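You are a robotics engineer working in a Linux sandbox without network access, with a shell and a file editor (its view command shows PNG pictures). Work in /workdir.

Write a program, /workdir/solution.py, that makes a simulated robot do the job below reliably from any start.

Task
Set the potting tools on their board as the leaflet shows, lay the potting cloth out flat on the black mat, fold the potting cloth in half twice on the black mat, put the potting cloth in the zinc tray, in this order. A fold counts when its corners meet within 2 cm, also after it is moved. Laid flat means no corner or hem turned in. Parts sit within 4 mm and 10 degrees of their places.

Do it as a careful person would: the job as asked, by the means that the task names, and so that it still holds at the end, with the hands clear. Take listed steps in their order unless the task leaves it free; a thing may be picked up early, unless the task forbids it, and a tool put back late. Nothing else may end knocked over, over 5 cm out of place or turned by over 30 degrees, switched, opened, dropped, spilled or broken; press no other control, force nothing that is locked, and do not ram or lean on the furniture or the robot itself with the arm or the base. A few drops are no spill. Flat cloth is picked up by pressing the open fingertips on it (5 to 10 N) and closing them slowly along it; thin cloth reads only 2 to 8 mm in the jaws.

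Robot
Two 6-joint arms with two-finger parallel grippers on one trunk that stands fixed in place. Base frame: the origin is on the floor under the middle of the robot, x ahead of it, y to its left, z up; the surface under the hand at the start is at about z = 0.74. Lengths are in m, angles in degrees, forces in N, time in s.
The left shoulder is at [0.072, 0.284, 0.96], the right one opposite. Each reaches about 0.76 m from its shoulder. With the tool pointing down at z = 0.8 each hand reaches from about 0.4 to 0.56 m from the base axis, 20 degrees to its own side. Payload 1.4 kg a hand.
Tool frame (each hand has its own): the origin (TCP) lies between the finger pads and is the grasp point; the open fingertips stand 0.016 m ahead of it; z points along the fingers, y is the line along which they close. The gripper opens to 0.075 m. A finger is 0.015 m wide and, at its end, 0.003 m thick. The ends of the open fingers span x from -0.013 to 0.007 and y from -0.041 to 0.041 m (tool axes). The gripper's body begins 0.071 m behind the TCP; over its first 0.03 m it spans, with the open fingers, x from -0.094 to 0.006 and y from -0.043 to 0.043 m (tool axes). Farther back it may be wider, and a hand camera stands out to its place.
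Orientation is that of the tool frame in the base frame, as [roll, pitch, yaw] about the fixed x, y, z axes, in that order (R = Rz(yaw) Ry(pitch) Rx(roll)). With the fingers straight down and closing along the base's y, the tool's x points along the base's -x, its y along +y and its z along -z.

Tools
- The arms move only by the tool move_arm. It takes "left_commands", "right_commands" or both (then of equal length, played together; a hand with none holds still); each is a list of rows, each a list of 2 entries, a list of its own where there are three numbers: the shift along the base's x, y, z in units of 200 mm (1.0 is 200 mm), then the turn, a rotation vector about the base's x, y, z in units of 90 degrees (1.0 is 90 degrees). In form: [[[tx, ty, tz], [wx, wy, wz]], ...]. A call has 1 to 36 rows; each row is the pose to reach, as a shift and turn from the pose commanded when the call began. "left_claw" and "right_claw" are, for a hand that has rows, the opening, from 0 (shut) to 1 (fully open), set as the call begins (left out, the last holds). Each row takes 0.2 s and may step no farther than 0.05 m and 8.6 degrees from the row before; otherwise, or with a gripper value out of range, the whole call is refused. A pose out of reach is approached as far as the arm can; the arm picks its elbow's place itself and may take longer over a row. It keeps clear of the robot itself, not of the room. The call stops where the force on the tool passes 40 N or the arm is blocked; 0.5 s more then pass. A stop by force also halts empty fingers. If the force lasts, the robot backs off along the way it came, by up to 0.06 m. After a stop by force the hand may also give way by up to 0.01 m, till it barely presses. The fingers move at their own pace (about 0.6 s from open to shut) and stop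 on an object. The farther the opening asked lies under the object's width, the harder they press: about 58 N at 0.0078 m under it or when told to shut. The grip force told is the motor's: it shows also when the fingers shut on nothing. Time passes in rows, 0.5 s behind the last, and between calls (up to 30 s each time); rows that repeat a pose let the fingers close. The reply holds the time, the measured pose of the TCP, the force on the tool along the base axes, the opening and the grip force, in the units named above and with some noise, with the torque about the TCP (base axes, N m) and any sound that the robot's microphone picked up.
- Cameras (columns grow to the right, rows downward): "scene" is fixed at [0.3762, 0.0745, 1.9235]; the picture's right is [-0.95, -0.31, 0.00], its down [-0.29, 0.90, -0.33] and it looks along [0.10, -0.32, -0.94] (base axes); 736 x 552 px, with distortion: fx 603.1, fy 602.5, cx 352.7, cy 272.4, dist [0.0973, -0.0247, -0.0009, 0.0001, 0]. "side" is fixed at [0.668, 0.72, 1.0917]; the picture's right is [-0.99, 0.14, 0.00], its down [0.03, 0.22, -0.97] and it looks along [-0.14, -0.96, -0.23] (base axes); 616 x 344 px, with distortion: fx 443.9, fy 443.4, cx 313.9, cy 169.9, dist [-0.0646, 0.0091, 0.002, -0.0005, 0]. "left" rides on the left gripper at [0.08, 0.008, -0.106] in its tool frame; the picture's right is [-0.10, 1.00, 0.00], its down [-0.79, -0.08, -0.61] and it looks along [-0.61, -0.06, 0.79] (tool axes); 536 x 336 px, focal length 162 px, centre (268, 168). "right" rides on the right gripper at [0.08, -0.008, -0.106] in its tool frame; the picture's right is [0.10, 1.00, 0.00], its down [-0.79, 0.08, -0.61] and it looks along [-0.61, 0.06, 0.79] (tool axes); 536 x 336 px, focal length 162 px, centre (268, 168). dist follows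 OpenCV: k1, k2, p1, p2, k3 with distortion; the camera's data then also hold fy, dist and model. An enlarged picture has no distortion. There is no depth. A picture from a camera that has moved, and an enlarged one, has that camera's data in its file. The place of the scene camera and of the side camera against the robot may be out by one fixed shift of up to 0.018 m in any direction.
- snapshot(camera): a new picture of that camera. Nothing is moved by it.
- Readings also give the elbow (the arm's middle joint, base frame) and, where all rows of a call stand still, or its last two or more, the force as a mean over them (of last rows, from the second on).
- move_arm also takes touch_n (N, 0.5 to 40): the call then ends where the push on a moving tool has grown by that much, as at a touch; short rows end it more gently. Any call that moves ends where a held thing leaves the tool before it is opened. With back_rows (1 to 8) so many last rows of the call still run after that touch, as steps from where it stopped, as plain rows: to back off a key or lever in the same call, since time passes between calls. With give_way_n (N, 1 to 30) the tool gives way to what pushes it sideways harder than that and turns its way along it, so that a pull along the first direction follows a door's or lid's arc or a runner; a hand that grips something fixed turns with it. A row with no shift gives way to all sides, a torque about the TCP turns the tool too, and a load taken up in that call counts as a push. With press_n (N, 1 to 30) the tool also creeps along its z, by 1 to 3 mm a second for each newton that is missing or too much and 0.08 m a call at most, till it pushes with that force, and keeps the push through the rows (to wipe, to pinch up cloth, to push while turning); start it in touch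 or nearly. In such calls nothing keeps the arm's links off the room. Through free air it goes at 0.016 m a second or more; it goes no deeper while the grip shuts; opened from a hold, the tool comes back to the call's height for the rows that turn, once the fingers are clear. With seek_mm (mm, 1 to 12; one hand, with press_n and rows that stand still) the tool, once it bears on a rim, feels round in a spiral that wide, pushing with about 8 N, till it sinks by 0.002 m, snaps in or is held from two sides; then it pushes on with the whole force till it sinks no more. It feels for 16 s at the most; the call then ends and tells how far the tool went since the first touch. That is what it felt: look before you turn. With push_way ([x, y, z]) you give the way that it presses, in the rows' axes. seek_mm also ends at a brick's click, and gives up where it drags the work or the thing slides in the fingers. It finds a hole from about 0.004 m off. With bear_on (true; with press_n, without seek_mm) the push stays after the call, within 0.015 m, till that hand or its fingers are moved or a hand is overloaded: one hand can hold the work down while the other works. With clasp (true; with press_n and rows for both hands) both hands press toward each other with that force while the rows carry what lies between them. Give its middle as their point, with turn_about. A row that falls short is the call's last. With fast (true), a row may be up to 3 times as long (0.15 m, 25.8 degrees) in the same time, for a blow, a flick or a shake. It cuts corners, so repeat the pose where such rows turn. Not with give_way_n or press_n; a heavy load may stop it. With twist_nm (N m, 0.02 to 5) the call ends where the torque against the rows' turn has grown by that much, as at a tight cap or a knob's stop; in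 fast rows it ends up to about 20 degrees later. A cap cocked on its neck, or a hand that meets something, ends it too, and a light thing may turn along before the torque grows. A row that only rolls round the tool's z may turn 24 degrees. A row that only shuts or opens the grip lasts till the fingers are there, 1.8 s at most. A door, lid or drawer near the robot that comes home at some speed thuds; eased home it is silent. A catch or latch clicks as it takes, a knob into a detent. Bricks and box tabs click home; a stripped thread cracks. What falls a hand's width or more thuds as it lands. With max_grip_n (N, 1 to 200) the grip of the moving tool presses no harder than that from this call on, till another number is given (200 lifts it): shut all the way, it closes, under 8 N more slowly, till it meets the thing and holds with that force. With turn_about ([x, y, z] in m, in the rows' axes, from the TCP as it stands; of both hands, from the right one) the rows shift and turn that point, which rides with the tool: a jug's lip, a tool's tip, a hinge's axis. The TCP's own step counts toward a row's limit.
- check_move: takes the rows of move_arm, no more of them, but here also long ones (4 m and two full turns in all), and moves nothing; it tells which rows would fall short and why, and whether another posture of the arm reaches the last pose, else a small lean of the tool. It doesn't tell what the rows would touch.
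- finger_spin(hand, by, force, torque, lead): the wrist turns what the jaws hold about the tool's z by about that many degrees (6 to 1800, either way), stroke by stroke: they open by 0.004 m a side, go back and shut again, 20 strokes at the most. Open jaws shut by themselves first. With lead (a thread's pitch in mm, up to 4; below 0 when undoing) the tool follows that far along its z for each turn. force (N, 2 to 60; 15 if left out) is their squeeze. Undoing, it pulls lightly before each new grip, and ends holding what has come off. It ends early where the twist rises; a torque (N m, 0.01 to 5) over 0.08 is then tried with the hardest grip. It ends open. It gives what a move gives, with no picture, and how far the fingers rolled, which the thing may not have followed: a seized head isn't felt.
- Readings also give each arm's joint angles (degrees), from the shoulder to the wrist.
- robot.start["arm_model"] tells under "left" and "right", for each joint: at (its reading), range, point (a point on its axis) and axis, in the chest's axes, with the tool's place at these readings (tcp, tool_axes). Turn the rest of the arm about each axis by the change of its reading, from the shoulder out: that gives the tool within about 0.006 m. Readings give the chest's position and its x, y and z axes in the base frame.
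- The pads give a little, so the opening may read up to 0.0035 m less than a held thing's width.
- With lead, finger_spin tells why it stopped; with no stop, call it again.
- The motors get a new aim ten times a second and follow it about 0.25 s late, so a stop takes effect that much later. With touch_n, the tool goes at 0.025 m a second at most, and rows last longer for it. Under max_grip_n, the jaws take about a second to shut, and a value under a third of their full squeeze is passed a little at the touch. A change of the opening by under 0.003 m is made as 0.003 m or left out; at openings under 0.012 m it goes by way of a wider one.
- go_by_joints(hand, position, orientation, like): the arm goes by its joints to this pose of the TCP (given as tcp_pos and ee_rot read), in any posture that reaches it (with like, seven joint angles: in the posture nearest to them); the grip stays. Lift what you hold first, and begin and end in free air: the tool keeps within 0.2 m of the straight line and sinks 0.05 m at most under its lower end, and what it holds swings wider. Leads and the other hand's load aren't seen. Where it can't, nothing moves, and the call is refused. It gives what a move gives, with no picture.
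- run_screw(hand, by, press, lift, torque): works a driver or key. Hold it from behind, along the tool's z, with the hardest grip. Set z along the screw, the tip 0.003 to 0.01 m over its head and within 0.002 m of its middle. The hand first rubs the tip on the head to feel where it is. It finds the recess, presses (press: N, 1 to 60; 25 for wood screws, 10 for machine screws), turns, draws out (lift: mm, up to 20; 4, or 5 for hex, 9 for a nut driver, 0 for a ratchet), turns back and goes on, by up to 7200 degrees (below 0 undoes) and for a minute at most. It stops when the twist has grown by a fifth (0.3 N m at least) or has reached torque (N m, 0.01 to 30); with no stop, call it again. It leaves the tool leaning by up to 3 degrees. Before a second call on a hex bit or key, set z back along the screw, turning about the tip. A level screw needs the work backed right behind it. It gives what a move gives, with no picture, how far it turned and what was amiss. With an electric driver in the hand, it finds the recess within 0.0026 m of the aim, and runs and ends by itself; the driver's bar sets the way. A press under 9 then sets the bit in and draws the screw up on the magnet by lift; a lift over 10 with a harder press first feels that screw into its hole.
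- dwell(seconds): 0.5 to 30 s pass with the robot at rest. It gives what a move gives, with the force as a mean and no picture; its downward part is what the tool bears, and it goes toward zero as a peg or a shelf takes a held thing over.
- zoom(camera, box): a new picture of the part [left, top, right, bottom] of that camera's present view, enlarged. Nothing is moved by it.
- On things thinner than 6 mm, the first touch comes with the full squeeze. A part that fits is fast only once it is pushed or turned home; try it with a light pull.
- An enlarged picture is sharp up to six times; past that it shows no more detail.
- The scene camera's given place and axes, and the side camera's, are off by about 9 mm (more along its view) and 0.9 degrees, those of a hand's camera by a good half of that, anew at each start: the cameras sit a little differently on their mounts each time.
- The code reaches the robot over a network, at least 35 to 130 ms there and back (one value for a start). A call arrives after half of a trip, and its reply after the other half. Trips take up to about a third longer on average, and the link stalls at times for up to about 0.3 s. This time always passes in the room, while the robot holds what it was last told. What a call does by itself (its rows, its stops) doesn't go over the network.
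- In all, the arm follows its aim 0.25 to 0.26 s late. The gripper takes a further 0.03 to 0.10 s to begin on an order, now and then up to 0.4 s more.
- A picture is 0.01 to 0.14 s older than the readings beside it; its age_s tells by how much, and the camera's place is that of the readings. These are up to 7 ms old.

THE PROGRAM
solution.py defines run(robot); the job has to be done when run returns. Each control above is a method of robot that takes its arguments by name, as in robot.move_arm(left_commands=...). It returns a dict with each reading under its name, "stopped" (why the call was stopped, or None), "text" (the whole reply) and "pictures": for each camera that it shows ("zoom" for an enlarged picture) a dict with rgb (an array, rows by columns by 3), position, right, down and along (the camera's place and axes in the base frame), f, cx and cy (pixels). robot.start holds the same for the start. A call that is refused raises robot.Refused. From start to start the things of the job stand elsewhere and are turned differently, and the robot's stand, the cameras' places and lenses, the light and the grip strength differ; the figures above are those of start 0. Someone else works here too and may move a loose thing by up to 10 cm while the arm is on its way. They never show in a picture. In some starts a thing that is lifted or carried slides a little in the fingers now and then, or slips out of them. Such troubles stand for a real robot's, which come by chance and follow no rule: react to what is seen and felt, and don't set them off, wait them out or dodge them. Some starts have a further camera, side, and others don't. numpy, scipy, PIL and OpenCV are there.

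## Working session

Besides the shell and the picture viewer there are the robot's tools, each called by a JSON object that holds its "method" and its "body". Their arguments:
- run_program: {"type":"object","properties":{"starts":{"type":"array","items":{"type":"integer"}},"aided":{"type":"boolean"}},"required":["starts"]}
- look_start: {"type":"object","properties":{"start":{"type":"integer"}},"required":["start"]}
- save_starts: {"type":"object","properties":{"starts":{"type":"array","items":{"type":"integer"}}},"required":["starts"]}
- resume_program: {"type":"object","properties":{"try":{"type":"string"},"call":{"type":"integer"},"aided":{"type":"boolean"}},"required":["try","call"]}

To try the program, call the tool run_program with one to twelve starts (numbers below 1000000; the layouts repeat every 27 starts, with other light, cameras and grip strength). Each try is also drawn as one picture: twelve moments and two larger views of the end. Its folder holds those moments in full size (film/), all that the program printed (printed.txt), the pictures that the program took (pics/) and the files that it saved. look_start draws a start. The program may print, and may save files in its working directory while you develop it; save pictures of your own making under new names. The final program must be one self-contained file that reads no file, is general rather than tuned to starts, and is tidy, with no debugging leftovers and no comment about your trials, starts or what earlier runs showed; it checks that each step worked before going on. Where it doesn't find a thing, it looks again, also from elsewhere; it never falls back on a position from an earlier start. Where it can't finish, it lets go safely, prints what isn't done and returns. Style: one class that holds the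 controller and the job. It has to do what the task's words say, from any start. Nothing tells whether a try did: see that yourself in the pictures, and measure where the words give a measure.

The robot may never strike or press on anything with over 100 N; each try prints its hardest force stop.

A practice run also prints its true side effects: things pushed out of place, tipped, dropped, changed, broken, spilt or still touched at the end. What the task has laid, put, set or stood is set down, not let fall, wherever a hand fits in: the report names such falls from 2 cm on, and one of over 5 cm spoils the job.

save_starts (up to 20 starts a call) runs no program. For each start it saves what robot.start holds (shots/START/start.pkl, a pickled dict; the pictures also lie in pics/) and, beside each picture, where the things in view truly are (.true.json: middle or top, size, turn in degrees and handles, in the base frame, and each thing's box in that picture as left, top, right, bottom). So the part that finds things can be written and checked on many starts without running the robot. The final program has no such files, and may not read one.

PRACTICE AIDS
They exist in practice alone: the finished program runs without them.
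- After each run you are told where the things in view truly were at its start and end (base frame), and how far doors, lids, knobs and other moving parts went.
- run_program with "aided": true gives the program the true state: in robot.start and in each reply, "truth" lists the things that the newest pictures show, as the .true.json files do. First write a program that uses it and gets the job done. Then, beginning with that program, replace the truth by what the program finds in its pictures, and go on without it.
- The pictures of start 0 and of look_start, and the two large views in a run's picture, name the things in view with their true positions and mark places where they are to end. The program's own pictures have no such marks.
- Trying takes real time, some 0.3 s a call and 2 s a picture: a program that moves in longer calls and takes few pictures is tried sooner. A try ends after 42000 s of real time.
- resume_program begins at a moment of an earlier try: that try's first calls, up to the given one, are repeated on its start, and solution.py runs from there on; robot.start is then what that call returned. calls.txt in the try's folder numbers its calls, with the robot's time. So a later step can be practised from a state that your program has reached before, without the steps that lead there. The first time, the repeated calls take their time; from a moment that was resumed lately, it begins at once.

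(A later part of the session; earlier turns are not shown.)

View /workdir/tmp/m.png

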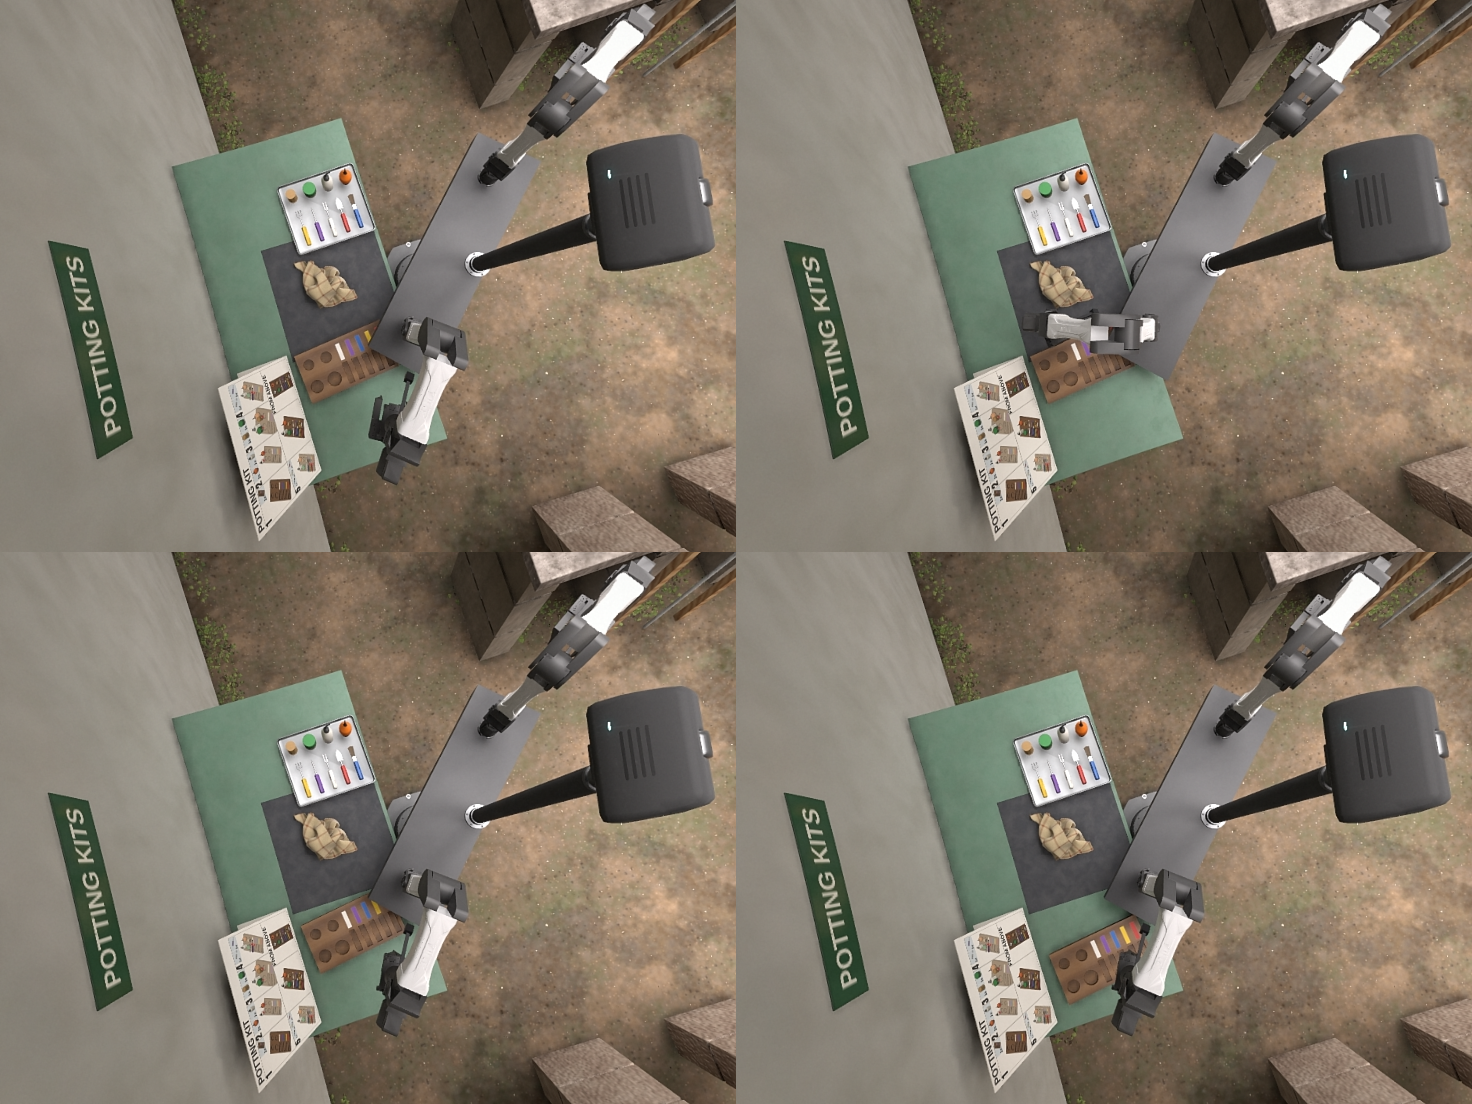

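```bash
cd /workdir; cat > t118.py <<'E'
exec(open('dev.py').read())
for i in range(0,60):
    try: t=truth(i)
    except Exception as e: continue
    tr=t.get('zinc tray',t.get('kit tray'))
    if not tr: continue
    print(i,'tray',tr['yaw'],'board',t.get('tool board',{}).get('yaw'),{k.split()[-1]:round((v['yaw']-tr['yaw']+180)%360-180) for k,v in t.items() if 'yaw' in v and k.split()[-1] in ('blower','bottle','spool','tub','fork','dibber','brush','rake','spade')})
E
python t118.py | head -40
```

```text
0 tray -42.0 board -32.0 {'spade': 90, 'rake': 90, 'brush': 90, 'dibber': 90, 'fork': 90, 'bottle': 0, 'blower': 0, 'tub': 0, 'spool': 0}
1 tray -103.0 board -147.0 {'spade': 90, 'rake': 90, 'brush': 90, 'dibber': 90, 'fork': 90, 'bottle': 0, 'blower': 0, 'tub': 0, 'spool': 0}
2 tray 67.0 board -30.0 {'spade': 90, 'rake': 90, 'brush': 90, 'dibber': 91, 'fork': 91, 'bottle': 0, 'blower': 0, 'tub': 0, 'spool': 0}
3 tray 105.0 board 158.0 {'spade': 90, 'rake': 90, 'brush': 90, 'dibber': 90, 'fork': 90, 'bottle': 0, 'blower': 0, 'tub': 0, 'spool': 0}
4 tray -166.0 board 4.0 {'spade': 90, 'rake': 90, 'brush': 90, 'dibber': 90, 'fork': 90, 'bottle': 0, 'blower': 0, 'tub': 0, 'spool': 0}
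5 tray 136.0 board -26.0 {'spade': 90, 'rake': 90, 'brush': 90, 'dibber': 90, 'fork': 90, 'bottle': 0, 'blower': 0, 'tub': 0, 'spool': 0}
6 tray -133.0 board -40.0 {'spade': 90, 'rake': 90, 'brush': 90, 'dibber': 90, 'fork': 90, 'bottle': 0, 'blower': 0, 'tub': 0, 'spool': 0}
7 tray -16.0 board 73.0 {'spade': 90, 'rake': 90, 'brush': 90, 'dibber': 90, 'fork': 90, 'bottle': 0, 'blower': 0, 'tub': 0, 'spool': 0}
8 tray -54.0 board -102.0 {'spade': 90, 'rake': 90, 'brush': 90, 'dibber': 90, 'fork': 90, 'bottle': 0, 'blower': 0, 'tub': 0, 'spool': 0}
9 tray -17.0 board 169.0 {'spade': 90, 'rake': 90, 'brush': 90, 'dibber': 90, 'fork': 90, 'bottle': 0, 'blower': 0, 'tub': 0, 'spool': 0}
10 tray -175.0 board 11.0 {'spade': 90, 'rake': 90, 'brush': 90, 'dibber': 90, 'fork': 90, 'bottle': 0, 'blower': 0, 'tub': 0, 'spool': 0}
11 tray 50.0 board -140.0 {'spade': 90, 'rake': 90, 'brush': 90, 'dibber': 90, 'fork': 90, 'bottle': 0, 'blower': 0, 'tub': 0, 'spool': 0}
12 tray 147.0 board 128.0 {'spade': 90, 'rake': 90, 'brush': 90, 'dibber': 90, 'fork': 90, 'bottle': 0, 'blower': 0, 'tub': 0, 'spool': 0}
13 tray -110.0 board -46.0 {'spade': 90, 'rake': 90, 'brush': 91, 'dibber': 90, 'fork': 90, 'bottle': 0, 'blower': 0, 'tub': 0, 'spool': 0}
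14 tray 158.0 board -7.0 {'spade': 90, 'rake': 90, 'brush': 90, 'dibber': 90, 'fork': 90, 'bottle': 0, 'blower': 0, 'tub': 0, 'spool': 0}
15 tray -43.0 board -18.0 {'spade': 90, 'rake': 90, 'brush': 90, 'dibber': 90, 'fork': 90, 'bottle': 0, 'blower': 0, 'tub': 0, 'spool': 0}
16 tray 64.0 board 43.0 {'spade': 90, 'rake': 90, 'brush': 90, 'dibber': 90, 'fork': 90, 'bottle': 0, 'blower': 0, 'tub': 0, 'spool': 0}
17 tray 13.0 board -112.0 {'spade': 90, 'rake': 90, 'brush': 90, 'dibber': 90, 'fork': 90, 'bottle': 0, 'blower': 0, 'tub': 0, 'spool': 0}
18 tray -1.0 board 87.0 {'spade': 90, 'rake': 90, 'brush': 90, 'dibber': 90, 'fork': 90, 'bottle': 0, 'blower': 0, 'tub': 0, 'spool': 0}
19 tray -31.0 board -40.0 {'spade': 90, 'rake': 90, 'brush': 90, 'dibber': 90, 'fork': 90, 'bottle': 0, 'blower': 0, 'tub': 0, 'spool': 0}
20 tray 93.0 board 14.0 {'spade': 90, 'rake': 90, 'brush': 90, 'dibber': 90, 'fork': 90, 'bottle': 0, 'blower': 0, 'tub': 0, 'spool': 0}
21 tray 0.0 board -177.0 {'spade': 90, 'rake': 90, 'brush': 90, 'dibber': 90, 'fork': 90, 'bottle': 0, 'blower': 0, 'tub': 0, 'spool': 0}
22 tray -9.0 board -18.0 {'spade': 90, 'rake': 90, 'brush': 90, 'dibber': 90, 'fork': 90, 'bottle': 0, 'blower': 0, 'tub': 0, 'spool': 0}
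23 tray -95.0 board 14.0 {'spade': 90, 'rake': 90, 'brush': 90, 'dibber': 90, 'fork': 90, 'bottle': 0, 'blower': 0, 'tub': 0, 'spool': 0}
24 tray 96.0 board -22.0 {'spade': 90, 'rake': 90, 'brush': 90, 'dibber': 90, 'fork': 90, 'bottle': 0, 'blower': 0, 'tub': 0, 'spool': 0}
25 tray 34.0 board -60.0 {'spade': 90, 'rake': 91, 'brush': 90, 'dibber': 90, 'fork': 90, 'bottle': 0, 'blower': 0, 'tub': 0, 'spool': 0}
26 tray -102.0 board 157.0 {'spade': 90, 'rake': 90, 'brush': 90, 'dibber': 90, 'fork': 90, 'bottle': 0, 'blower': 0, 'tub': 0, 'spool': 0}
27 tray -42.0 board -32.0 {'spade': 90, 'rake': 90, 'brush': 90, 'dibber': 90, 'fork': 90, 'bottle': 0, 'blower': 0, 'tub': 0, 'spool': 0}
28 tray -103.0 board -147.0 {'spade': 90, 'rake': 90, 'brush': 90, 'dibber': 90, 'fork': 90, 'bottle': 0, 'blower': 0, 'tub': 0, 'spool': 0}
29 tray 67.0 board -30.0 {'spade': 90, 'rake': 90, 'brush': 90, 'dibber': 91, 'fork': 91, 'bottle': 0, 'blower': 0, 'tub': 0, 'spool': 0}
30 tray 105.0 board 158.0 {'spade': 90, 'rake': 90, 'brush': 90, 'dibber': 90, 'fork': 90, 'bottle': 0, 'blower': 0, 'tub': 0, 'spool': 0}
31 tray -166.0 board 4.0 {'spade': 90, 'rake': 90, 'brush': 90, 'dibber': 90, 'fork': 90, 'bottle': 0, 'blower': 0, 'tub': 0, 'spool': 0}
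32 tray 136.0 board -26.0 {'spade': 90, 'rake': 90, 'brush': 90, 'dibber': 90, 'fork': 90, 'bottle': 0, 'blower': 0, 'tub': 0, 'spool': 0}
33 tray -133.0 board -40.0 {'spade': 90, 'rake': 90, 'brush': 90, 'dibber': 90, 'fork': 90, 'bottle': 0, 'blower': 0, 'tub': 0, 'spool': 0}
34 tray -16.0 board 73.0 {'spade': 90, 'rake': 90, 'brush': 90, 'dibber': 90, 'fork': 90, 'bottle': 0, 'blower': 0, 'tub': 0, 'spool': 0}
35 tray -54.0 board -102.0 {'spade': 90, 'rake': 90, 'brush': 90, 'dibber': 90, 'fork': 90, 'bottle': 0, 'blower': 0, 'tub': 0, 'spool': 0}
36 tray -17.0 board 169.0 {'spade': 90, 'rake': 90, 'brush': 90, 'dibber': 90, 'fork': 90, 'bottle': 0, 'blower': 0, 'tub': 0, 'spool': 0}
37 tray -175.0 board 11.0 {'spade': 90, 'rake': 90, 'brush': 90, 'dibber': 90, 'fork': 90, 'bottle': 0, 'blower': 0, 'tub': 0, 'spool': 0}
38 tray 50.0 board -140.0 {'spade': 90, 'rake': 90, 'brush': 90, 'dibber': 90, 'fork': 90, 'bottle': 0, 'blower': 0, 'tub': 0, 'spool': 0}
39 tray 147.0 board 128.0 {'spade': 90, 'rake': 90, 'brush': 90, 'dibber': 90, 'fork': 90, 'bottle': 0, 'blower': 0, 'tub': 0, 'spool': 0}
```

```bash
cd /workdir; cat t111.py; cat exp/ilib.py; for d in runs/08*; do echo -n "$d:$(ls $d | grep -c '^p_') "; done; ls runs/086_start62 | head -20
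```

```text
exec(open('dev.py').read());exec(open('exp/ilib.py').read())
def pload(f):
    d=pickle.load(open(f,'rb'));c=dict(d['cam']);c['rgb']=cv2.imdecode(c['rgb'],1);h,w=c['rgb'].shape[:2]
    c['covered']=np.unpackbits(c['covered'])[:h*w].reshape(h,w)
    hand=min(HANDS,key=lambda h:norm(d['tools'][h][:3,3]-c['T'][:3,3])) if c['T'][2,3]<1.5 else 'scene'
    return d,cam_from(c,d['gains'][hand])
if __name__=='__main__':
  rng=np.random.default_rng(0);ims=[]
  for f in sorted(glob.glob('runs/*/p_*_look.pkl')+glob.glob('runs/*/p_*_sits.pkl')+glob.glob('runs/*/p_*_area.pkl')):
    d=pickle.load(open(f,'rb'))
    if d['item']!='squeeze bottle' or not stands(d['P']) or 'tools' not in d or 'squeeze bottle' not in d['truth']: continue
    d,cam=pload(f);T=true_item(KIT[1],d['truth'])
    if norm((T-d['P'])[:2,3])>.03: continue
    errs=[]
    for a in (0,math.pi,1.,-2.,.25,3.):
        P=flat_pose(*d['P'][:3,3],heading(T[:,0])+a);errs.append(round(math.degrees(wrap(heading(spout_turned(cam,P)[:,0])-heading(T[:,0])))))
    print(f[5:],errs)
    if max(map(abs,errs))>8:
        im=cam.rgb.copy();P=flat_pose(*d['P'][:3,3],heading(T[:,0]));dots(im,project(cam,apply(P,SPOUT-BOTTLE_GRIP*UP)),r=1);ims.append(cv2.resize(im,(400,260)))
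  if ims: save('tmp/m.png',np.vstack([np.hstack((ims+[ims[0]*0]*4)[i:i+4]) for i in range(0,min(len(ims),20),4)]))
NAMES={'air blower':'air blower','squeeze bottle':'squeeze bottle','twine spool':'twine spool','powder tub':'sealed powder tub','white fork':'white mini fork','purple dibber':'purple mini dibber','blue brush':'blue mini brush','yellow rake':'yellow mini rake','red spade':'red mini spade'}
def true_item(it,t):
    x=t[NAMES[it.name]];T=flat_pose(*x['centre'],math.radians(x['yaw']))
    return shifted(T,[0,0,it.rest-x['size'][2]/2]) if it.upright else flat_pose(*x['centre'][:2],x['foot_top_z'][0]+.009,math.radians(x['yaw']))@pose(p=[.039-x['size'][0]/2,0,0])
def dev_miss(j,it,P):
    t=getattr(j.robot,'truth',{})
    if P is None or NAMES[it.name] not in t: return ''
    T=true_item(it,t);return 'err %s %.0f tilt %s'%(np.round((P-T)[:3,3]*1e3).astype(int),math.degrees(wrap(heading(P[:,0])-heading(T[:,0]))),t[NAMES[it.name]].get('tilt'))
def dev_seat(j,it):
    t=getattr(j.robot,'truth',{})
    if 'tool board' not in t or NAMES[it.name] not in t: return ''
    b=t['tool board'];M=inverse(flat_pose(*b['centre'][:2],BOARD_Z,math.radians(b['yaw']))@it.seat)@true_item(it,t)
    return 'TRUE %s %.0f tilt %s'%(np.round(M[:3,3]*1e3,1),math.degrees(heading(M[:,0])),t[NAMES[it.name]].get('tilt'))
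def dev_move(m): return '%s %s cost %.1f lean %.0f h %.3f to %s'%(m.hand,'seat' if m.final else 'relay',m.cost,math.degrees(math.asin(-m.grasp[2,0])),max(T[2,3] for T in m.way),m.target[:2,3].round(2))
PICS=[]
def dev_pic(j,kind,cam,it,P):
    if not getattr(j,'keep',0): return
    d=slim(cam);d['rgb']=cv2.imencode('.png',cam.rgb)[1];d['covered']=np.packbits(cam.covered)
    pickle.dump(dict(kind=kind,cam=d,item=it.name,P=P,truth=dict(j.robot.truth),board=j.board,poses=dict(j.poses),gains=j.gains,tools={h:j.where(h) for h in HANDS}),open('p_%03d_%s.pkl'%(len(PICS),kind),'wb'));PICS.append(kind)
def dev_area(j,cam,it,places,best):
    if it.name in j.handled and best: k=getattr(j,'keep',0);j.keep=1;dev_pic(j,'area',cam,it,best.pose);j.keep=k
runs/080_start17:0 runs/081_start17:0 runs/082_start17:0 runs/083_start17:0 runs/085_start60:178 runs/085_start63:83 runs/085_start66:7 runs/085_start79:8 runs/086_start58:17 runs/086_start62:2 runs/086_start68:0 runs/086_start87:12 calls.txt
dev.txt
film
film.png
p_000_area.pkl
p_001_area.pkl
pics
printed.txt
solution.py
```

```bash
cd /workdir; timeout 550 python t111.py 2>&1 | tail -70
```

```text
031_start1/p_021_look.pkl [0, 0, 0, 2, 2, -2]
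031_start1/p_023_look.pkl [0, -180, -123, -115, 14, 172]
031_start1/p_029_sits.pkl [0, 0, 0, -1, -1, -2]
031_start16/p_007_look.pkl [0, -3, -6, -7, -7, -8]
031_start16/p_009_look.pkl [0, -180, 57, -115, 14, -8]
031_start16/p_013_sits.pkl [0, 0, -3, 68, -4, -5]
031_start9/p_007_look.pkl [0, 0, 0, 2, 2, -2]
031_start9/p_009_look.pkl [0, 0, -3, -4, -4, -8]
031_start9/p_013_sits.pkl [0, 0, -3, -4, -4, -5]
033_start1/p_007_look.pkl [0, 0, 0, 2, 2, -2]
033_start1/p_009_look.pkl [0, 0, 6, 8, 14, -5]
033_start1/p_013_sits.pkl [0, 0, -3, -4, -4, -5]
033_start12/p_007_look.pkl [0, -180, 57, -115, 14, 172]
033_start12/p_009_look.pkl [0, 0, 57, -7, -7, -8]
033_start12/p_013_sits.pkl [0, 0, 57, 65, 14, -5]
033_start14/p_007_look.pkl [0, 0, -3, -4, -4, -5]
033_start14/p_009_look.pkl [0, -180, 57, -115, 14, 172]
033_start14/p_013_sits.pkl [0, -3, -6, -7, -7, -8]
033_start15/p_009_look.pkl [0, 0, 3, 2, 2, 1]
033_start15/p_011_look.pkl [0, 0, 3, 2, 2, 1]
033_start15/p_015_sits.pkl [0, 0, 0, -1, -1, -2]
033_start3/p_005_look.pkl [0, 0, -168, -169, -166, -2]
033_start3/p_009_sits.pkl [0, 0, 0, -1, -166, -2]
033_start4/p_007_look.pkl [-3, -3, -9, -7, -7, -8]
033_start4/p_009_look.pkl [0, 0, 3, 5, 11, 4]
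033_start4/p_015_sits.pkl [0, 0, 3, 2, 11, 4]
033_start7/p_007_look.pkl [0, -159, -159, -160, -163, -161]
033_start7/p_009_look.pkl [0, 0, 57, -115, 14, 172]
033_start7/p_013_sits.pkl [0, 0, 57, 65, 14, -8]
033_start9/p_007_look.pkl [0, 0, 153, 152, 152, 154]
033_start9/p_009_look.pkl [-3, -3, -9, -10, -10, -8]
033_start9/p_015_sits.pkl [-3, -3, -9, -10, 11, -8]
044_start27/p_008_look.pkl [0, 0, 3, 2, 2, 1]
044_start27/p_010_look.pkl [0, 0, -3, -1, -1, -5]
044_start27/p_014_sits.pkl [0, 0, -3, -4, -4, -5]
044_start30/p_007_look.pkl [0, 0, 0, -1, -1, -8]
044_start30/p_012_look.pkl [3, 3, 6, 8, 11, 7]
044_start30/p_016_sits.pkl [3, 6, 9, 8, 11, 7]
044_start32/p_003_look.pkl [0, 0, 0, -1, -1, -5]
044_start32/p_005_look.pkl [0, 0, -111, -112, -112, -110]
044_start32/p_006_look.pkl [0, 0, -105, -109, 11, -107]
044_start32/p_010_sits.pkl [-102, -102, -102, -103, -103, -101]
044_start37/p_006_look.pkl [0, 0, 54, 5, 11, -5]
044_start37/p_088_look.pkl [0, -180, 57, -115, 14, 172]
044_start37/p_089_look.pkl [0, 0, 3, 2, 5, 1]
044_start37/p_090_look.pkl [0, 0, 3, 2, 5, 4]
044_start37/p_094_sits.pkl [0, 0, 0, 2, 2, -2]
045_start25/p_168_area.pkl [0, 0, 0, -1, -1, 1]
045_start25/p_170_area.pkl [0, 0, 0, -1, 2, 1]
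045_start25/p_173_area.pkl [0, 0, 0, -1, -1, 1]
045_start25/p_176_area.pkl [0, 0, 0, -1, 2, 1]
045_start25/p_179_area.pkl [0, 0, 0, -1, 2, 1]
045_start25/p_181_area.pkl [0, 0, 0, -1, 2, 1]
045_start25/p_183_area.pkl [0, 0, 0, -1, 2, 1]
045_start31/p_000_area.pkl [0, 3, 3, 2, 5, 4]
085_start66/p_000_area.pkl [0, 0, -123, -115, 11, 172]
```

```bash
cd /workdir; sed -n 1,60p dev.py; ls runs/086_start62/pics | sed -n 40,60p | tr '\n' ' '; cat runs/086_start62/pics/061_zoom.json 2>/dev/null | head -30
```

```text
import json,glob,sys,os,pickle
from PIL import Image
_src=''.join(open(f).read() for f in sorted(glob.glob('/workdir/src/[a-y]_*.py')));open('/workdir/tmp/_all.py','w').write(_src);exec(compile(_src,'/workdir/tmp/_all.py','exec'))
from tr import *
from tools_m import montage
np.set_printoptions(precision=4,suppress=True,linewidth=160)
def load(png):
    d=json.load(open(png[:-4]+'.json')); d['rgb']=np.array(Image.open(png).convert('RGB')); return camera_of(d)
def save(name,im): Image.fromarray(np.asarray(im).astype(np.uint8)).save(name)
def ortho(cam,T,x0,x1,y0,y1,res):
    xs=np.arange(x0,x1,res)+res/2; ys=np.arange(y1,y0,-res)-res/2
    X,Y=np.meshgrid(xs,ys); return sample(cam.rgb,project(cam,apply(T,np.stack([X,Y,0*X],-1))))

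def last(n=1):
    d=sorted(glob.glob('/workdir/runs/*'));k=sorted(set(os.path.basename(x)[:3] for x in d))[-n]
    return [x for x in d if os.path.basename(x).startswith(k)]
def cam_from(d,gain=None):
    c=NS(**d);develop(c,colour_gain(c.rgb) if gain is None else gain)
    return cover(c,d['covered']) if 'covered' in d else c
def dots(im,px,col=(0,255,255),r=0):
    for u in np.reshape(px,(-1,2)): cv2.circle(im,tuple(np.clip(np.round(u),-9999,9999).astype(int).tolist()),r,col,-1)
def draw_view(rgb,v,truth=None,text=True):
    im=np.ascontiguousarray(rgb[::-1]);H=im.shape[0]
    def px(p): q=(np.asarray(p)[:2]-v.origin)/PLAN_STEP;return int(q[0]),int(H-1-q[1])
    for c in v.corners:
        col=(0,255,0) if c.own>.5 else (255,128,0) if c.own>.1 else (0,128,255)
        for s in c.sides: cv2.line(im,px(c.tip),px(c.tip+.03*s),col,1)
        if text: cv2.putText(im,'%.1f s%.2f %d%d a%d'%(c.own,c.stripes,*c.insets,np.degrees(c.angle)),px(c.tip+[-.05,.006]),0,.42,col if c.own>.1 else (120,220,255),1)
    if truth is not None:
        for k,p in enumerate(truth): cv2.circle(im,px(p),3,(255,0,255),-1)
    return im
044_right.png 046_right.json 046_right.png 049_right.json 049_right.png 051_right.json 051_right.png 054_right.json 054_right.png 058_scene.json 058_scene.png 059_zoom.json 059_zoom.png 060_zoom.json 060_zoom.png 061_zoom.json 061_zoom.png 065_scene.json 065_scene.png 082_scene.json 082_scene.png {"position": [-0.0982, 0.2263, 1.913], "right": [0.1173, -0.9931, 0.0], "down": [-0.9059, -0.107, -0.4097], "along": [0.4069, 0.0481, -0.9122], "f": 920.0, "cx": 352.4, "cy": 201.3, "age_s": 0.019}
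```

```bash
cd /workdir; cat > t119.py <<'E'
exec(open('mock.py').read());exec(open('exp/ilib.py').read())
def spout_scores(cam,T):
    angles = np.radians(np.arange(0, 360, 3))
    turns = np.array([slid(T, [0, 0, a]) for a in angles])
    middle = project(cam, placed(turns, np.linspace(SPOUT[:6].mean(0), SPOUT[6:].mean(0), 8)[2:] - BOTTLE_GRIP * UP))
    across = np.diff(middle[:, [0, -1]], axis=1)[..., ::-1] * [1, -1]
    across *= 0.0042 * cam.f[0] / norm(apply(T, SPOUT[0] - BOTTLE_GRIP * UP) - cam.T[:3, 3]) / (np.linalg.norm(across, axis=2, keepdims=True) + 1e-9)
    line, *sides = (np.log(sample(cam.image, middle + s * across).mean(2) + 8) for s in (0, 1, -1))
    return ndimage.gaussian_filter1d(np.clip(np.minimum(*sides) - line, 0, 0.8).mean(1), 1.5, mode="wrap")
done=set();ims=[];data=[]
it=NS(**{**vars(KIT[1]),'pointed':lambda c,T:T})
for d in sorted(glob.glob('runs/*'))[::-1]:
    s=int(d.split('start')[-1])
    zs=sorted(glob.glob(d+'/pics/0[4-6]*_zoom.png'))
    if s in done or not zs: continue
    t=layout(s)
    if 'squeeze bottle' not in t: continue
    T=true_item(it,t);cam=load(zs[0]);g=colour_gain(np.array(Image.open(d+'/pics/000_scene.png').convert('RGB')))
    cam=cover(develop(cam,g),np.zeros(cam.rgb.shape[:2],np.uint8))
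    if cam.T[2,3]<1.5: continue
    fit=seek_item(cam,it,box_grid(T[:2,3],(.045,.045),.004,TRAY_Z),T)
    if not fit or fit.quality<.45: print(d,'no');continue
    done.add(s);sc=spout_scores(cam,fit.pose);a=np.abs((np.arange(0,360,3)+180)%360-180)
    print(d,'q %.2f true %.2f opp %.2f false %.2f at %d'%(fit.quality,sc[0],sc[60],sc[a>30].max(),np.arange(0,360,3)[a>30][sc[a>30].argmax()]))
    data.append((d,slim(cam) if 'slim' in globals() else cam,fit.pose))
    if sc[0]<sc[a>30].max()+.1:
        u=project(cam,apply(fit.pose,[0,0,.04])).astype(int);im=cv2.resize(cv2.getRectSubPix(cam.rgb,(70,70),tuple(u.tolist())),(280,280),interpolation=cv2.INTER_CUBIC);cv2.putText(im,str(s),(5,20),0,.7,(255,0,0),2);ims.append(im)
pickle.dump(data,open('tmp/spouts.pkl','wb'))
if ims: save('tmp/m.png',np.vstack([np.hstack((ims+[ims[0]*0]*5)[i:i+5]) for i in range(0,min(len(ims),20),5)]))
E
timeout 550 python t119.py
```

```text
runs/086_start87 q 0.80 true 0.45 opp 0.00 false 0.14 at 162
runs/086_start68 q 0.75 true 0.30 opp 0.01 false 0.22 at 312
runs/086_start62 q 0.83 true 0.11 opp 0.02 false 0.47 at 213
runs/086_start58 q 0.69 true 0.48 opp 0.00 false 0.08 at 321
runs/085_start79 q 0.69 true 0.30 opp 0.00 false 0.22 at 126
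runs/085_start66 q 0.64 true 0.17 opp 0.01 false 0.13 at 315
runs/085_start63 q 0.71 true 0.53 opp 0.04 false 0.16 at 168
runs/085_start60 q 0.74 true 0.29 opp 0.00 false 0.09 at 300
runs/078_start59 q 0.73 true 0.13 opp 0.01 false 0.15 at 258
runs/078_start57 q 0.72 true 0.24 opp 0.00 false 0.06 at 300
runs/078_start55 q 0.82 true 0.63 opp 0.35 false 0.35 at 180
runs/078_start54 q 0.64 true 0.37 opp 0.00 false 0.39 at 123
runs/059_start24 q 0.75 true 0.04 opp 0.00 false 0.10 at 231
runs/059_start21 q 0.54 true 0.35 opp 0.02 false 0.19 at 207
runs/059_start18 q 0.64 true 0.15 opp 0.01 false 0.12 at 321
runs/059_start17 q 0.61 true 0.49 opp 0.12 false 0.20 at 171
runs/045_start31 q 0.69 true 0.37 opp 0.04 false 0.16 at 216
runs/045_start29 q 0.66 true 0.22 opp 0.00 false 0.28 at 273
runs/045_start25 q 0.64 true 0.07 opp 0.00 false 0.17 at 33
runs/045_start19 q 0.61 true 0.11 opp 0.08 false 0.19 at 234
runs/045_start10 q 0.69 true 0.55 opp 0.01 false 0.06 at 264
runs/044_start37 q 0.71 true 0.33 opp 0.00 false 0.13 at 297
runs/044_start32 q 0.80 true 0.10 opp 0.00 false 0.07 at 69
runs/044_start30 q 0.73 true 0.03 opp 0.04 false 0.16 at 57
runs/044_start27 q 0.72 true 0.34 opp 0.00 false 0.26 at 129
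```

View /workdir/tmp/m.png

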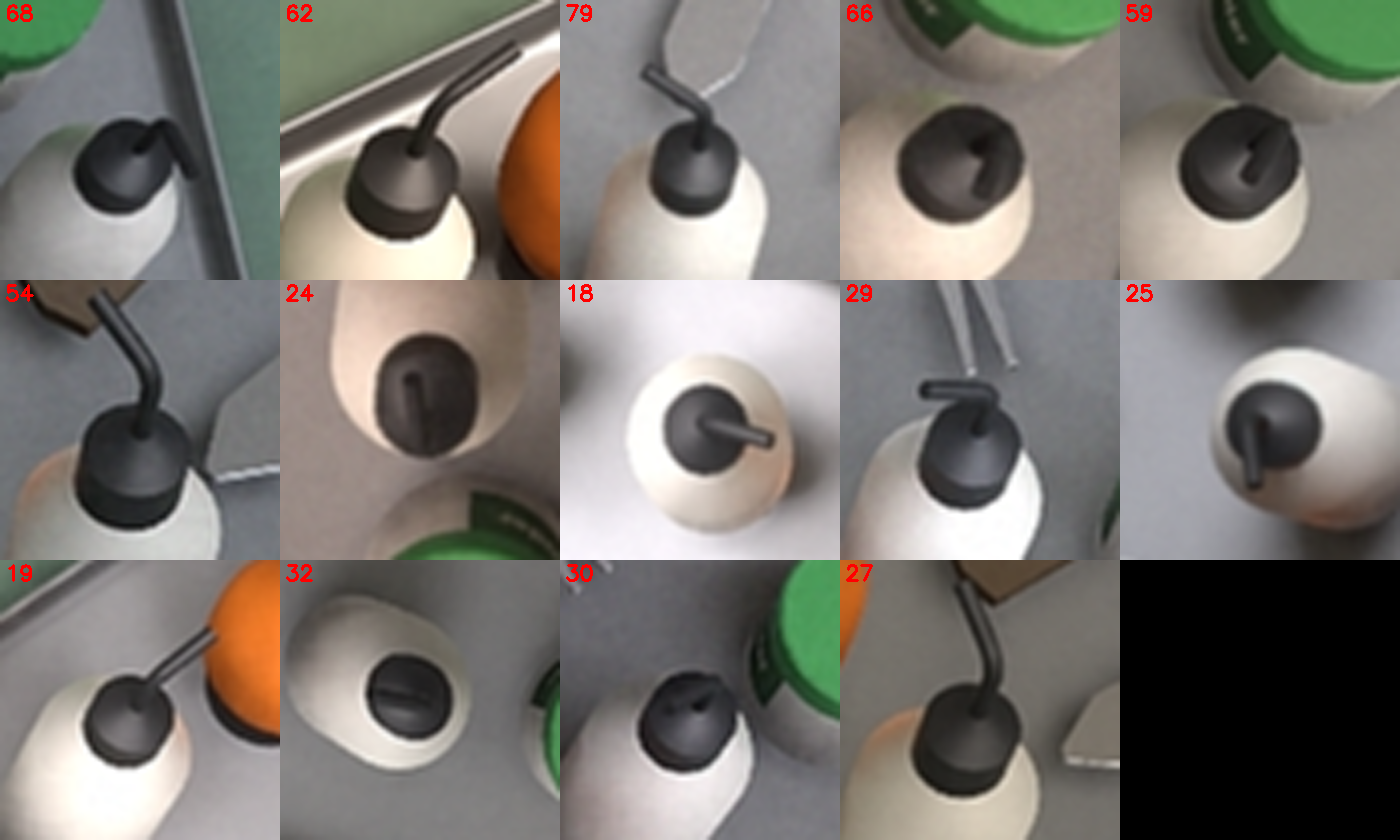

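```bash
cd /workdir; grep -H "stay\|seek" runs/0[4-9]*/dev.txt | awk '{h=$(NF-2); if ((h>9||h<-9) && $NF<10) print}' | cut -c1-150 | awk -F: '{c[$1]++; if (c[$1]<=4) print}' | head -60
```

```text
runs/044_start30/dev.txt:   seek squeeze bottle 0.64 True err [-1 -3  0] -180 tilt 0
runs/044_start30/dev.txt:   seek air blower 0.79 True err [-1 -4 -1] -180 tilt 0
runs/044_start30/dev.txt:   seek twine spool 0.96 True err [-4 -2  1] -180 tilt 0
runs/044_start30/dev.txt:   seek powder tub 0.78 True err [-3 -1  0] -180 tilt 0
runs/044_start37/dev.txt:   seek air blower 0.75 True err [-17   0  13] -123 tilt 0
runs/044_start37/dev.txt:   seek air blower 0.75 True err [-17   0  13] -123 tilt 0
runs/044_start37/dev.txt:   seek air blower 0.75 True err [-17   0  13] -123 tilt 0
runs/044_start37/dev.txt:   seek air blower 0.74 True err [-17   0  13] -123 tilt 0
runs/045_start10/dev.txt:   seek powder tub 0.83 True err [1 5 0] -170 tilt 0
runs/045_start24/dev.txt:   seek squeeze bottle 0.62 True err [-1 -1  1] 179 tilt 0
runs/045_start24/dev.txt:   seek air blower 0.71 True err [-1 -2  1] 179 tilt 0
runs/045_start24/dev.txt:   seek twine spool 0.88 True err [-2 -1  1] 179 tilt 0
runs/045_start24/dev.txt:   seek powder tub 0.86 True err [-1 -1  1] 179 tilt 0
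runs/045_start25/dev.txt:   seek squeeze bottle 0.45 True err [115 -54   5] 168 tilt 0
runs/045_start25/dev.txt:   seek squeeze bottle 0.45 True err [115 -54   5] 168 tilt 0
runs/045_start25/dev.txt:   seek squeeze bottle 0.45 True err [115 -54   5] 168 tilt 0
runs/045_start25/dev.txt:   seek squeeze bottle 0.45 True err [115 -54   5] 168 tilt 0
runs/050_start24/dev.txt:   seek squeeze bottle 0.63 True err [ 1 -1  1] 180 tilt 0
runs/050_start24/dev.txt:   seek air blower 0.70 True err [ 0 -2  1] 180 tilt 0
runs/050_start24/dev.txt:   seek twine spool 0.88 True err [ 0 -1  1] 180 tilt 0
runs/050_start24/dev.txt:   seek powder tub 0.86 True err [1 0 1] 180 tilt 0
runs/055_start24/dev.txt:   seek squeeze bottle 0.62 True err [-1 -1  1] 179 tilt 0
runs/055_start24/dev.txt:   seek air blower 0.71 True err [-1 -2  1] 179 tilt 0
runs/055_start24/dev.txt:   seek twine spool 0.89 True err [-2 -1  1] 179 tilt 0
runs/055_start24/dev.txt:   seek powder tub 0.86 True err [-1 -1  1] 179 tilt 0
runs/059_start24/dev.txt:   seek squeeze bottle 0.62 True err [0 0 1] 179 tilt 0
runs/059_start24/dev.txt:   seek air blower 0.69 True err [ 0 -1  1] 179 tilt 0
runs/059_start24/dev.txt:   seek twine spool 0.87 True err [-1  0  1] 179 tilt 0
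runs/059_start24/dev.txt:   seek powder tub 0.82 True err [0 1 1] 179 tilt 0
runs/085_start60/dev.txt:   seek powder tub 0.23 True err [-13  30   0] 95 tilt 0
runs/085_start60/dev.txt:   seek powder tub 0.23 True err [-13  30   0] 95 tilt 0
runs/085_start60/dev.txt:   seek powder tub 0.23 True err [-13  30   0] 95 tilt 0
runs/085_start60/dev.txt:   seek powder tub 0.23 True err [-13  30   0] 95 tilt 0
runs/085_start66/dev.txt:   seek twine spool 0.07 True err [ 251 -428    2] -53 tilt 0
runs/085_start66/dev.txt:   seek twine spool 0.15 False err [ 264 -440  -15] 125 tilt 0
runs/085_start66/dev.txt:   seek twine spool 0.18 False err [ 273 -420  -16] 53 tilt 0
runs/085_start66/dev.txt:   seek twine spool 0.22 True err [ 184 -899   -1] -53 tilt 0
runs/086_start58/dev.txt:   seek powder tub 0.97 True err [17  5 -2] 67 tilt 0
runs/086_start62/dev.txt:   seek squeeze bottle 0.81 True err [5 4 0] -143 tilt 0
runs/086_start62/dev.txt:   seek air blower 0.88 True err [6 4 0] -143 tilt 0
runs/086_start62/dev.txt:   seek twine spool 1.01 True err [ 5  3 -1] -143 tilt 0
runs/086_start62/dev.txt:   seek powder tub 0.92 True err [ 4  4 -1] -143 tilt 0
runs/086_start87/dev.txt:   stay squeeze bottle 0.84 [ 4. -5. -0.] 0 err [-16   1   8] -65 tilt 0
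```

```bash
cd /workdir; cat > t120.py <<'E'
import re,glob,numpy as np
rows=[]
for f in sorted(glob.glob('runs/0[4-9]*/dev.txt')):
    it=None;down=None
    for l in open(f):
        if l.startswith('MOVE'): it=' '.join(l.split()[1:3])
        if l.startswith('   down'): down=eval(l[8:l.index(']]')+2])
        m=re.match(r'\s+sits ([\d.-]+) ([\d.]+) (\[\[.*\]\]) TRUE \[(.*)\] (\S+) tilt (\S+)',l)
        if m: rows.append((f[5:-8],it,float(m[1]),np.array(eval(m[3])),np.array(m[4].split(),float),float(m[5]),float(m[6]),down))
print(len(rows))
for f,it,q,M,T,yaw,tilt,down in rows:
    ok=q>=.36 and np.hypot(*M[0,:2])<=3.8 and M[0,2]<=4 and np.linalg.norm(M[1])<=6.9
    good=np.linalg.norm(T*[1,1,1]+[0,0,.8])<4 and tilt<10
    if ok!=good or not good: print(f,it,'OK' if ok else 'no','GOOD' if good else 'BAD',q,M.tolist(),T,yaw,tilt,down[0])
E
python t120.py
cat > t121.py <<'E'
exec(open('dev.py').read())
def score(cam,P):
    middle=project(cam,apply(P,np.linspace(SPOUT[:6].mean(0),SPOUT[6:].mean(0),8)[3:]-BOTTLE_GRIP*UP))
    across=unit((middle[-1]-middle[0])[::-1]*[1,-1])*.001*cam.f[0]/norm(P[:3,3]-cam.T[:3,3])
    g=np.log(sample(cam.image,middle+np.arange(-6,7)[:,None,None]*across).mean(2)+8)
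    line=g[4:9].min(0);sides=np.minimum(g[:3].max(0),g[-3:].max(0))
    return line.mean(),np.clip(sides-line,0,.8).mean()
for d,cam,T in pickle.load(open('tmp/spouts.pkl','rb')):
    a,b=score(cam,T),score(cam,slid(T,[0,0,math.pi]));print(d,np.round(a,2),np.round(b,2),'%.2f'%(a[1]-b[1]-.5*(a[0]-b[0])))
E
python t121.py
```

```text
runs/086_start87 [4.13 0.53] [4.88 0.  ] 0.90
runs/086_start68 [3.84 0.45] [4.5  0.02] 0.77
runs/086_start62 [4.25 0.54] [4.57 0.07] 0.62
runs/086_start58 [4.13 0.67] [5.06 0.  ] 1.13
runs/085_start79 [4.32 0.39] [4.97 0.  ] 0.72
runs/085_start66 [4.01 0.45] [4.92 0.05] 0.85
runs/085_start63 [4.49 0.64] [4.34 0.22] 0.34
runs/085_start60 [4.03 0.45] [4.84 0.  ] 0.86
runs/078_start59 [3.96 0.33] [4.7  0.03] 0.67
runs/078_start57 [3.88 0.53] [5.19 0.  ] 1.18
runs/078_start55 [4.05 0.79] [4.44 0.71] 0.27
runs/078_start54 [3.88 0.61] [4.75 0.  ] 1.05
runs/059_start24 [3.97 0.21] [4.64 0.  ] 0.54
runs/059_start21 [4.48 0.51] [4.47 0.08] 0.43
runs/059_start18 [4.28 0.33] [5.31 0.04] 0.81
runs/059_start17 [4.31 0.64] [4.53 0.28] 0.46
runs/045_start31 [4.14 0.64] [4.75 0.09] 0.86
runs/045_start29 [4.23 0.37] [4.86 0.  ] 0.69
runs/045_start25 [4.08 0.13] [5.08 0.01] 0.62
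runs/045_start19 [4.23 0.34] [3.99 0.55] -0.34
runs/045_start10 [4.02 0.69] [4.7  0.03] 1.00
runs/044_start37 [3.91 0.69] [5.04 0.  ] 1.25
runs/044_start32 [3.92 0.32] [4.94 0.  ] 0.83
runs/044_start30 [3.85 0.22] [3.79 0.17] 0.02
runs/044_start27 [3.93 0.66] [4.88 0.01] 1.12Traceback (most recent call last):
  File "/workdir/t120.py", line 7, in <module>
    if l.startswith('   down'): down=eval(l[8:l.index(']]')+2])
                                     ~~~~^^^^^^^^^^^^^^^^^^^^^^
  File "<string>", line 1
    s -129 z 2 [0, 0] [[-189 87 9] [-187 88 1] [180 91 9] [184 93 9]]
           ^
SyntaxError: invalid syntax
```

```bash
cd /workdir; sed -i "s/l.startswith('   down')/l.startswith('   down [[')/" t120.py; python t120.py; python - <<'E'
from ed import *
between('src/f_items.py','def spout_turned','def head_turned','''def spout_turned(cam, T):
    """A bottle's pose turned half round if its spout shows better, as a dark line, on the other side."""
    def darkness(P):
        middle = project(cam, apply(P, np.linspace(SPOUT[:6].mean(0), SPOUT[6:].mean(0), 8)[3:] - BOTTLE_GRIP * UP))
        across = unit((middle[-1] - middle[0])[::-1] * [1, -1]) * 0.001 * cam.f[0] / norm(P[:3, 3] - cam.T[:3, 3])
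        tones = np.log(sample(cam.image, middle + np.arange(-6, 7)[:, None, None] * across).mean(2) + 8)
        line, sides = tones[4:9].min(0), np.minimum(tones[:3].max(0), tones[-3:].max(0))
        return (np.clip(sides - line, 0, 0.8) - 0.5 * line).mean()

    return max(T, slid(T, [0, 0, math.pi]), key=darkness)


''')
sub('src/k_items.py','''        self.poses[item.name] = best.pose
        self.first_seen''','''        if item.upright and stands(best.pose) and item.name in self.first_seen:
            best.pose = flat_pose(*best.pose[:3, 3], heading(known[:, 0]))
        self.poses[item.name] = best.pose
        self.first_seen''')
E
```

```text
214
044_start27 powder tub no GOOD 0.65 [[4.0, 0.7, -0.1], [0.1, 0.2, -0.0]] [ 2.1  0.5 -0.3] -0.0 0.0 [0.9, -0.8, -0.4]
044_start37 air blower no BAD 0.56 [[2.8, 6.7, 3.2], [-0.4, 0.3, -0.0]] [ 4.1 12.1  1.2] -2.0 17.0 [-0.4, 7.0, 4.0]
045_start21 purple dibber OK BAD 0.9 [[0.1, -2.4, 0.3], [-0.0, -0.6, 0.3]] [ 1.3 -3.7  0.2] 0.0 0.0 [1.3, 1.3, -0.4]
045_start25 purple dibber OK BAD 0.79 [[2.1, -2.5, 0.0], [0.1, -0.2, 0.3]] [ 2.  -3.3 -4.8] 0.0 135.0 [-0.2, 1.2, 0.4]
078_start54 red spade OK BAD 0.79 [[-3.0, -1.3, 0.3], [-0.1, 0.5, 0.5]] [-5.  -1.9 -2.8] 1.0 3.0 [-7.2, -1.9, 1.4]
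078_start57 blue brush no GOOD 0.78 [[3.7, -1.1, 1.3], [-0.1, 0.0, -0.6]] [ 2.2 -0.9  0.2] -1.0 0.0 [-1.4, -0.3, -0.4]
078_start57 red spade OK BAD 0.93 [[0.7, -2.5, 0.0], [-0.1, 0.3, -0.2]] [ 3.8 -3.1 -0.8] 0.0 0.0 [-0.8, -0.2, -0.6]
085_start63 purple dibber no BAD 0.84 [[-8.4, -2.9, 1.9], [-0.4, 0.2, -0.1]] [-6.7 -3.2 -4.8] -1.0 135.0 [5.0, 3.4, 1.9]
085_start63 blue brush no GOOD 0.78 [[3.1, -2.5, 0.9], [-0.2, -0.4, -0.3]] [ 1.  -3.2  0.2] -0.0 0.0 [2.9, 1.4, 2.1]
085_start63 purple dibber OK BAD 0.87 [[1.9, 1.3, 0.1], [-0.3, -0.4, 0.3]] [1.9 1.2 0.2] -0.0 89.0 [-2.6, -0.9, 8.5]
085_start66 purple dibber OK BAD 0.84 [[-0.9, -2.4, -0.1], [-0.1, -0.4, -0.4]] [ 0.1 -2.3  0.2] -0.0 90.0 [1.3, -0.5, 0.4]
085_start79 blue brush no BAD 0.52 [[-5.6, 8.6, 1.1], [-0.0, 0.0, -0.2]] [-5.   7.5 -0.8] 0.0 33.0 [1.5, 8.3, 1.7]
086_start62 white fork OK BAD 0.87 [[-1.8, 2.2, -1.0], [0.2, -0.3, -0.3]] [-0.3  1.9 -0.8] -0.0 10.0 [0.3, 0.8, 0.5]
086_start62 purple dibber OK BAD 0.87 [[0.7, -0.2, -0.3], [-0.2, -0.2, 0.2]] [ 3.1 -1.1 -3.8] -0.0 45.0 [-0.9, -0.3, -0.2]
086_start87 squeeze bottle no GOOD 0.71 [[3.7, -2.1, 1.6], [-0.1, 1.8, -0.0]] [ 1.9 -0.6 -0.8] 66.0 0.0 [-0.2, 0.2, -1.2]
086_start87 squeeze bottle no BAD 0.22 [[0.7, -0.5, 0.0], [0.2, 0.1, 0.0]] [  5.7  12.5 -36.8] 159.0 99.0 [-0.8, 1.7, 0.2]
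086_start87 twine spool no BAD 0.47 [[-4.6, 2.4, 0.5], [0.1, -0.1, 0.0]] [-3.3 20.6 11.2] -5.0 0.0 [0.8, 7.6, 2.2]
```

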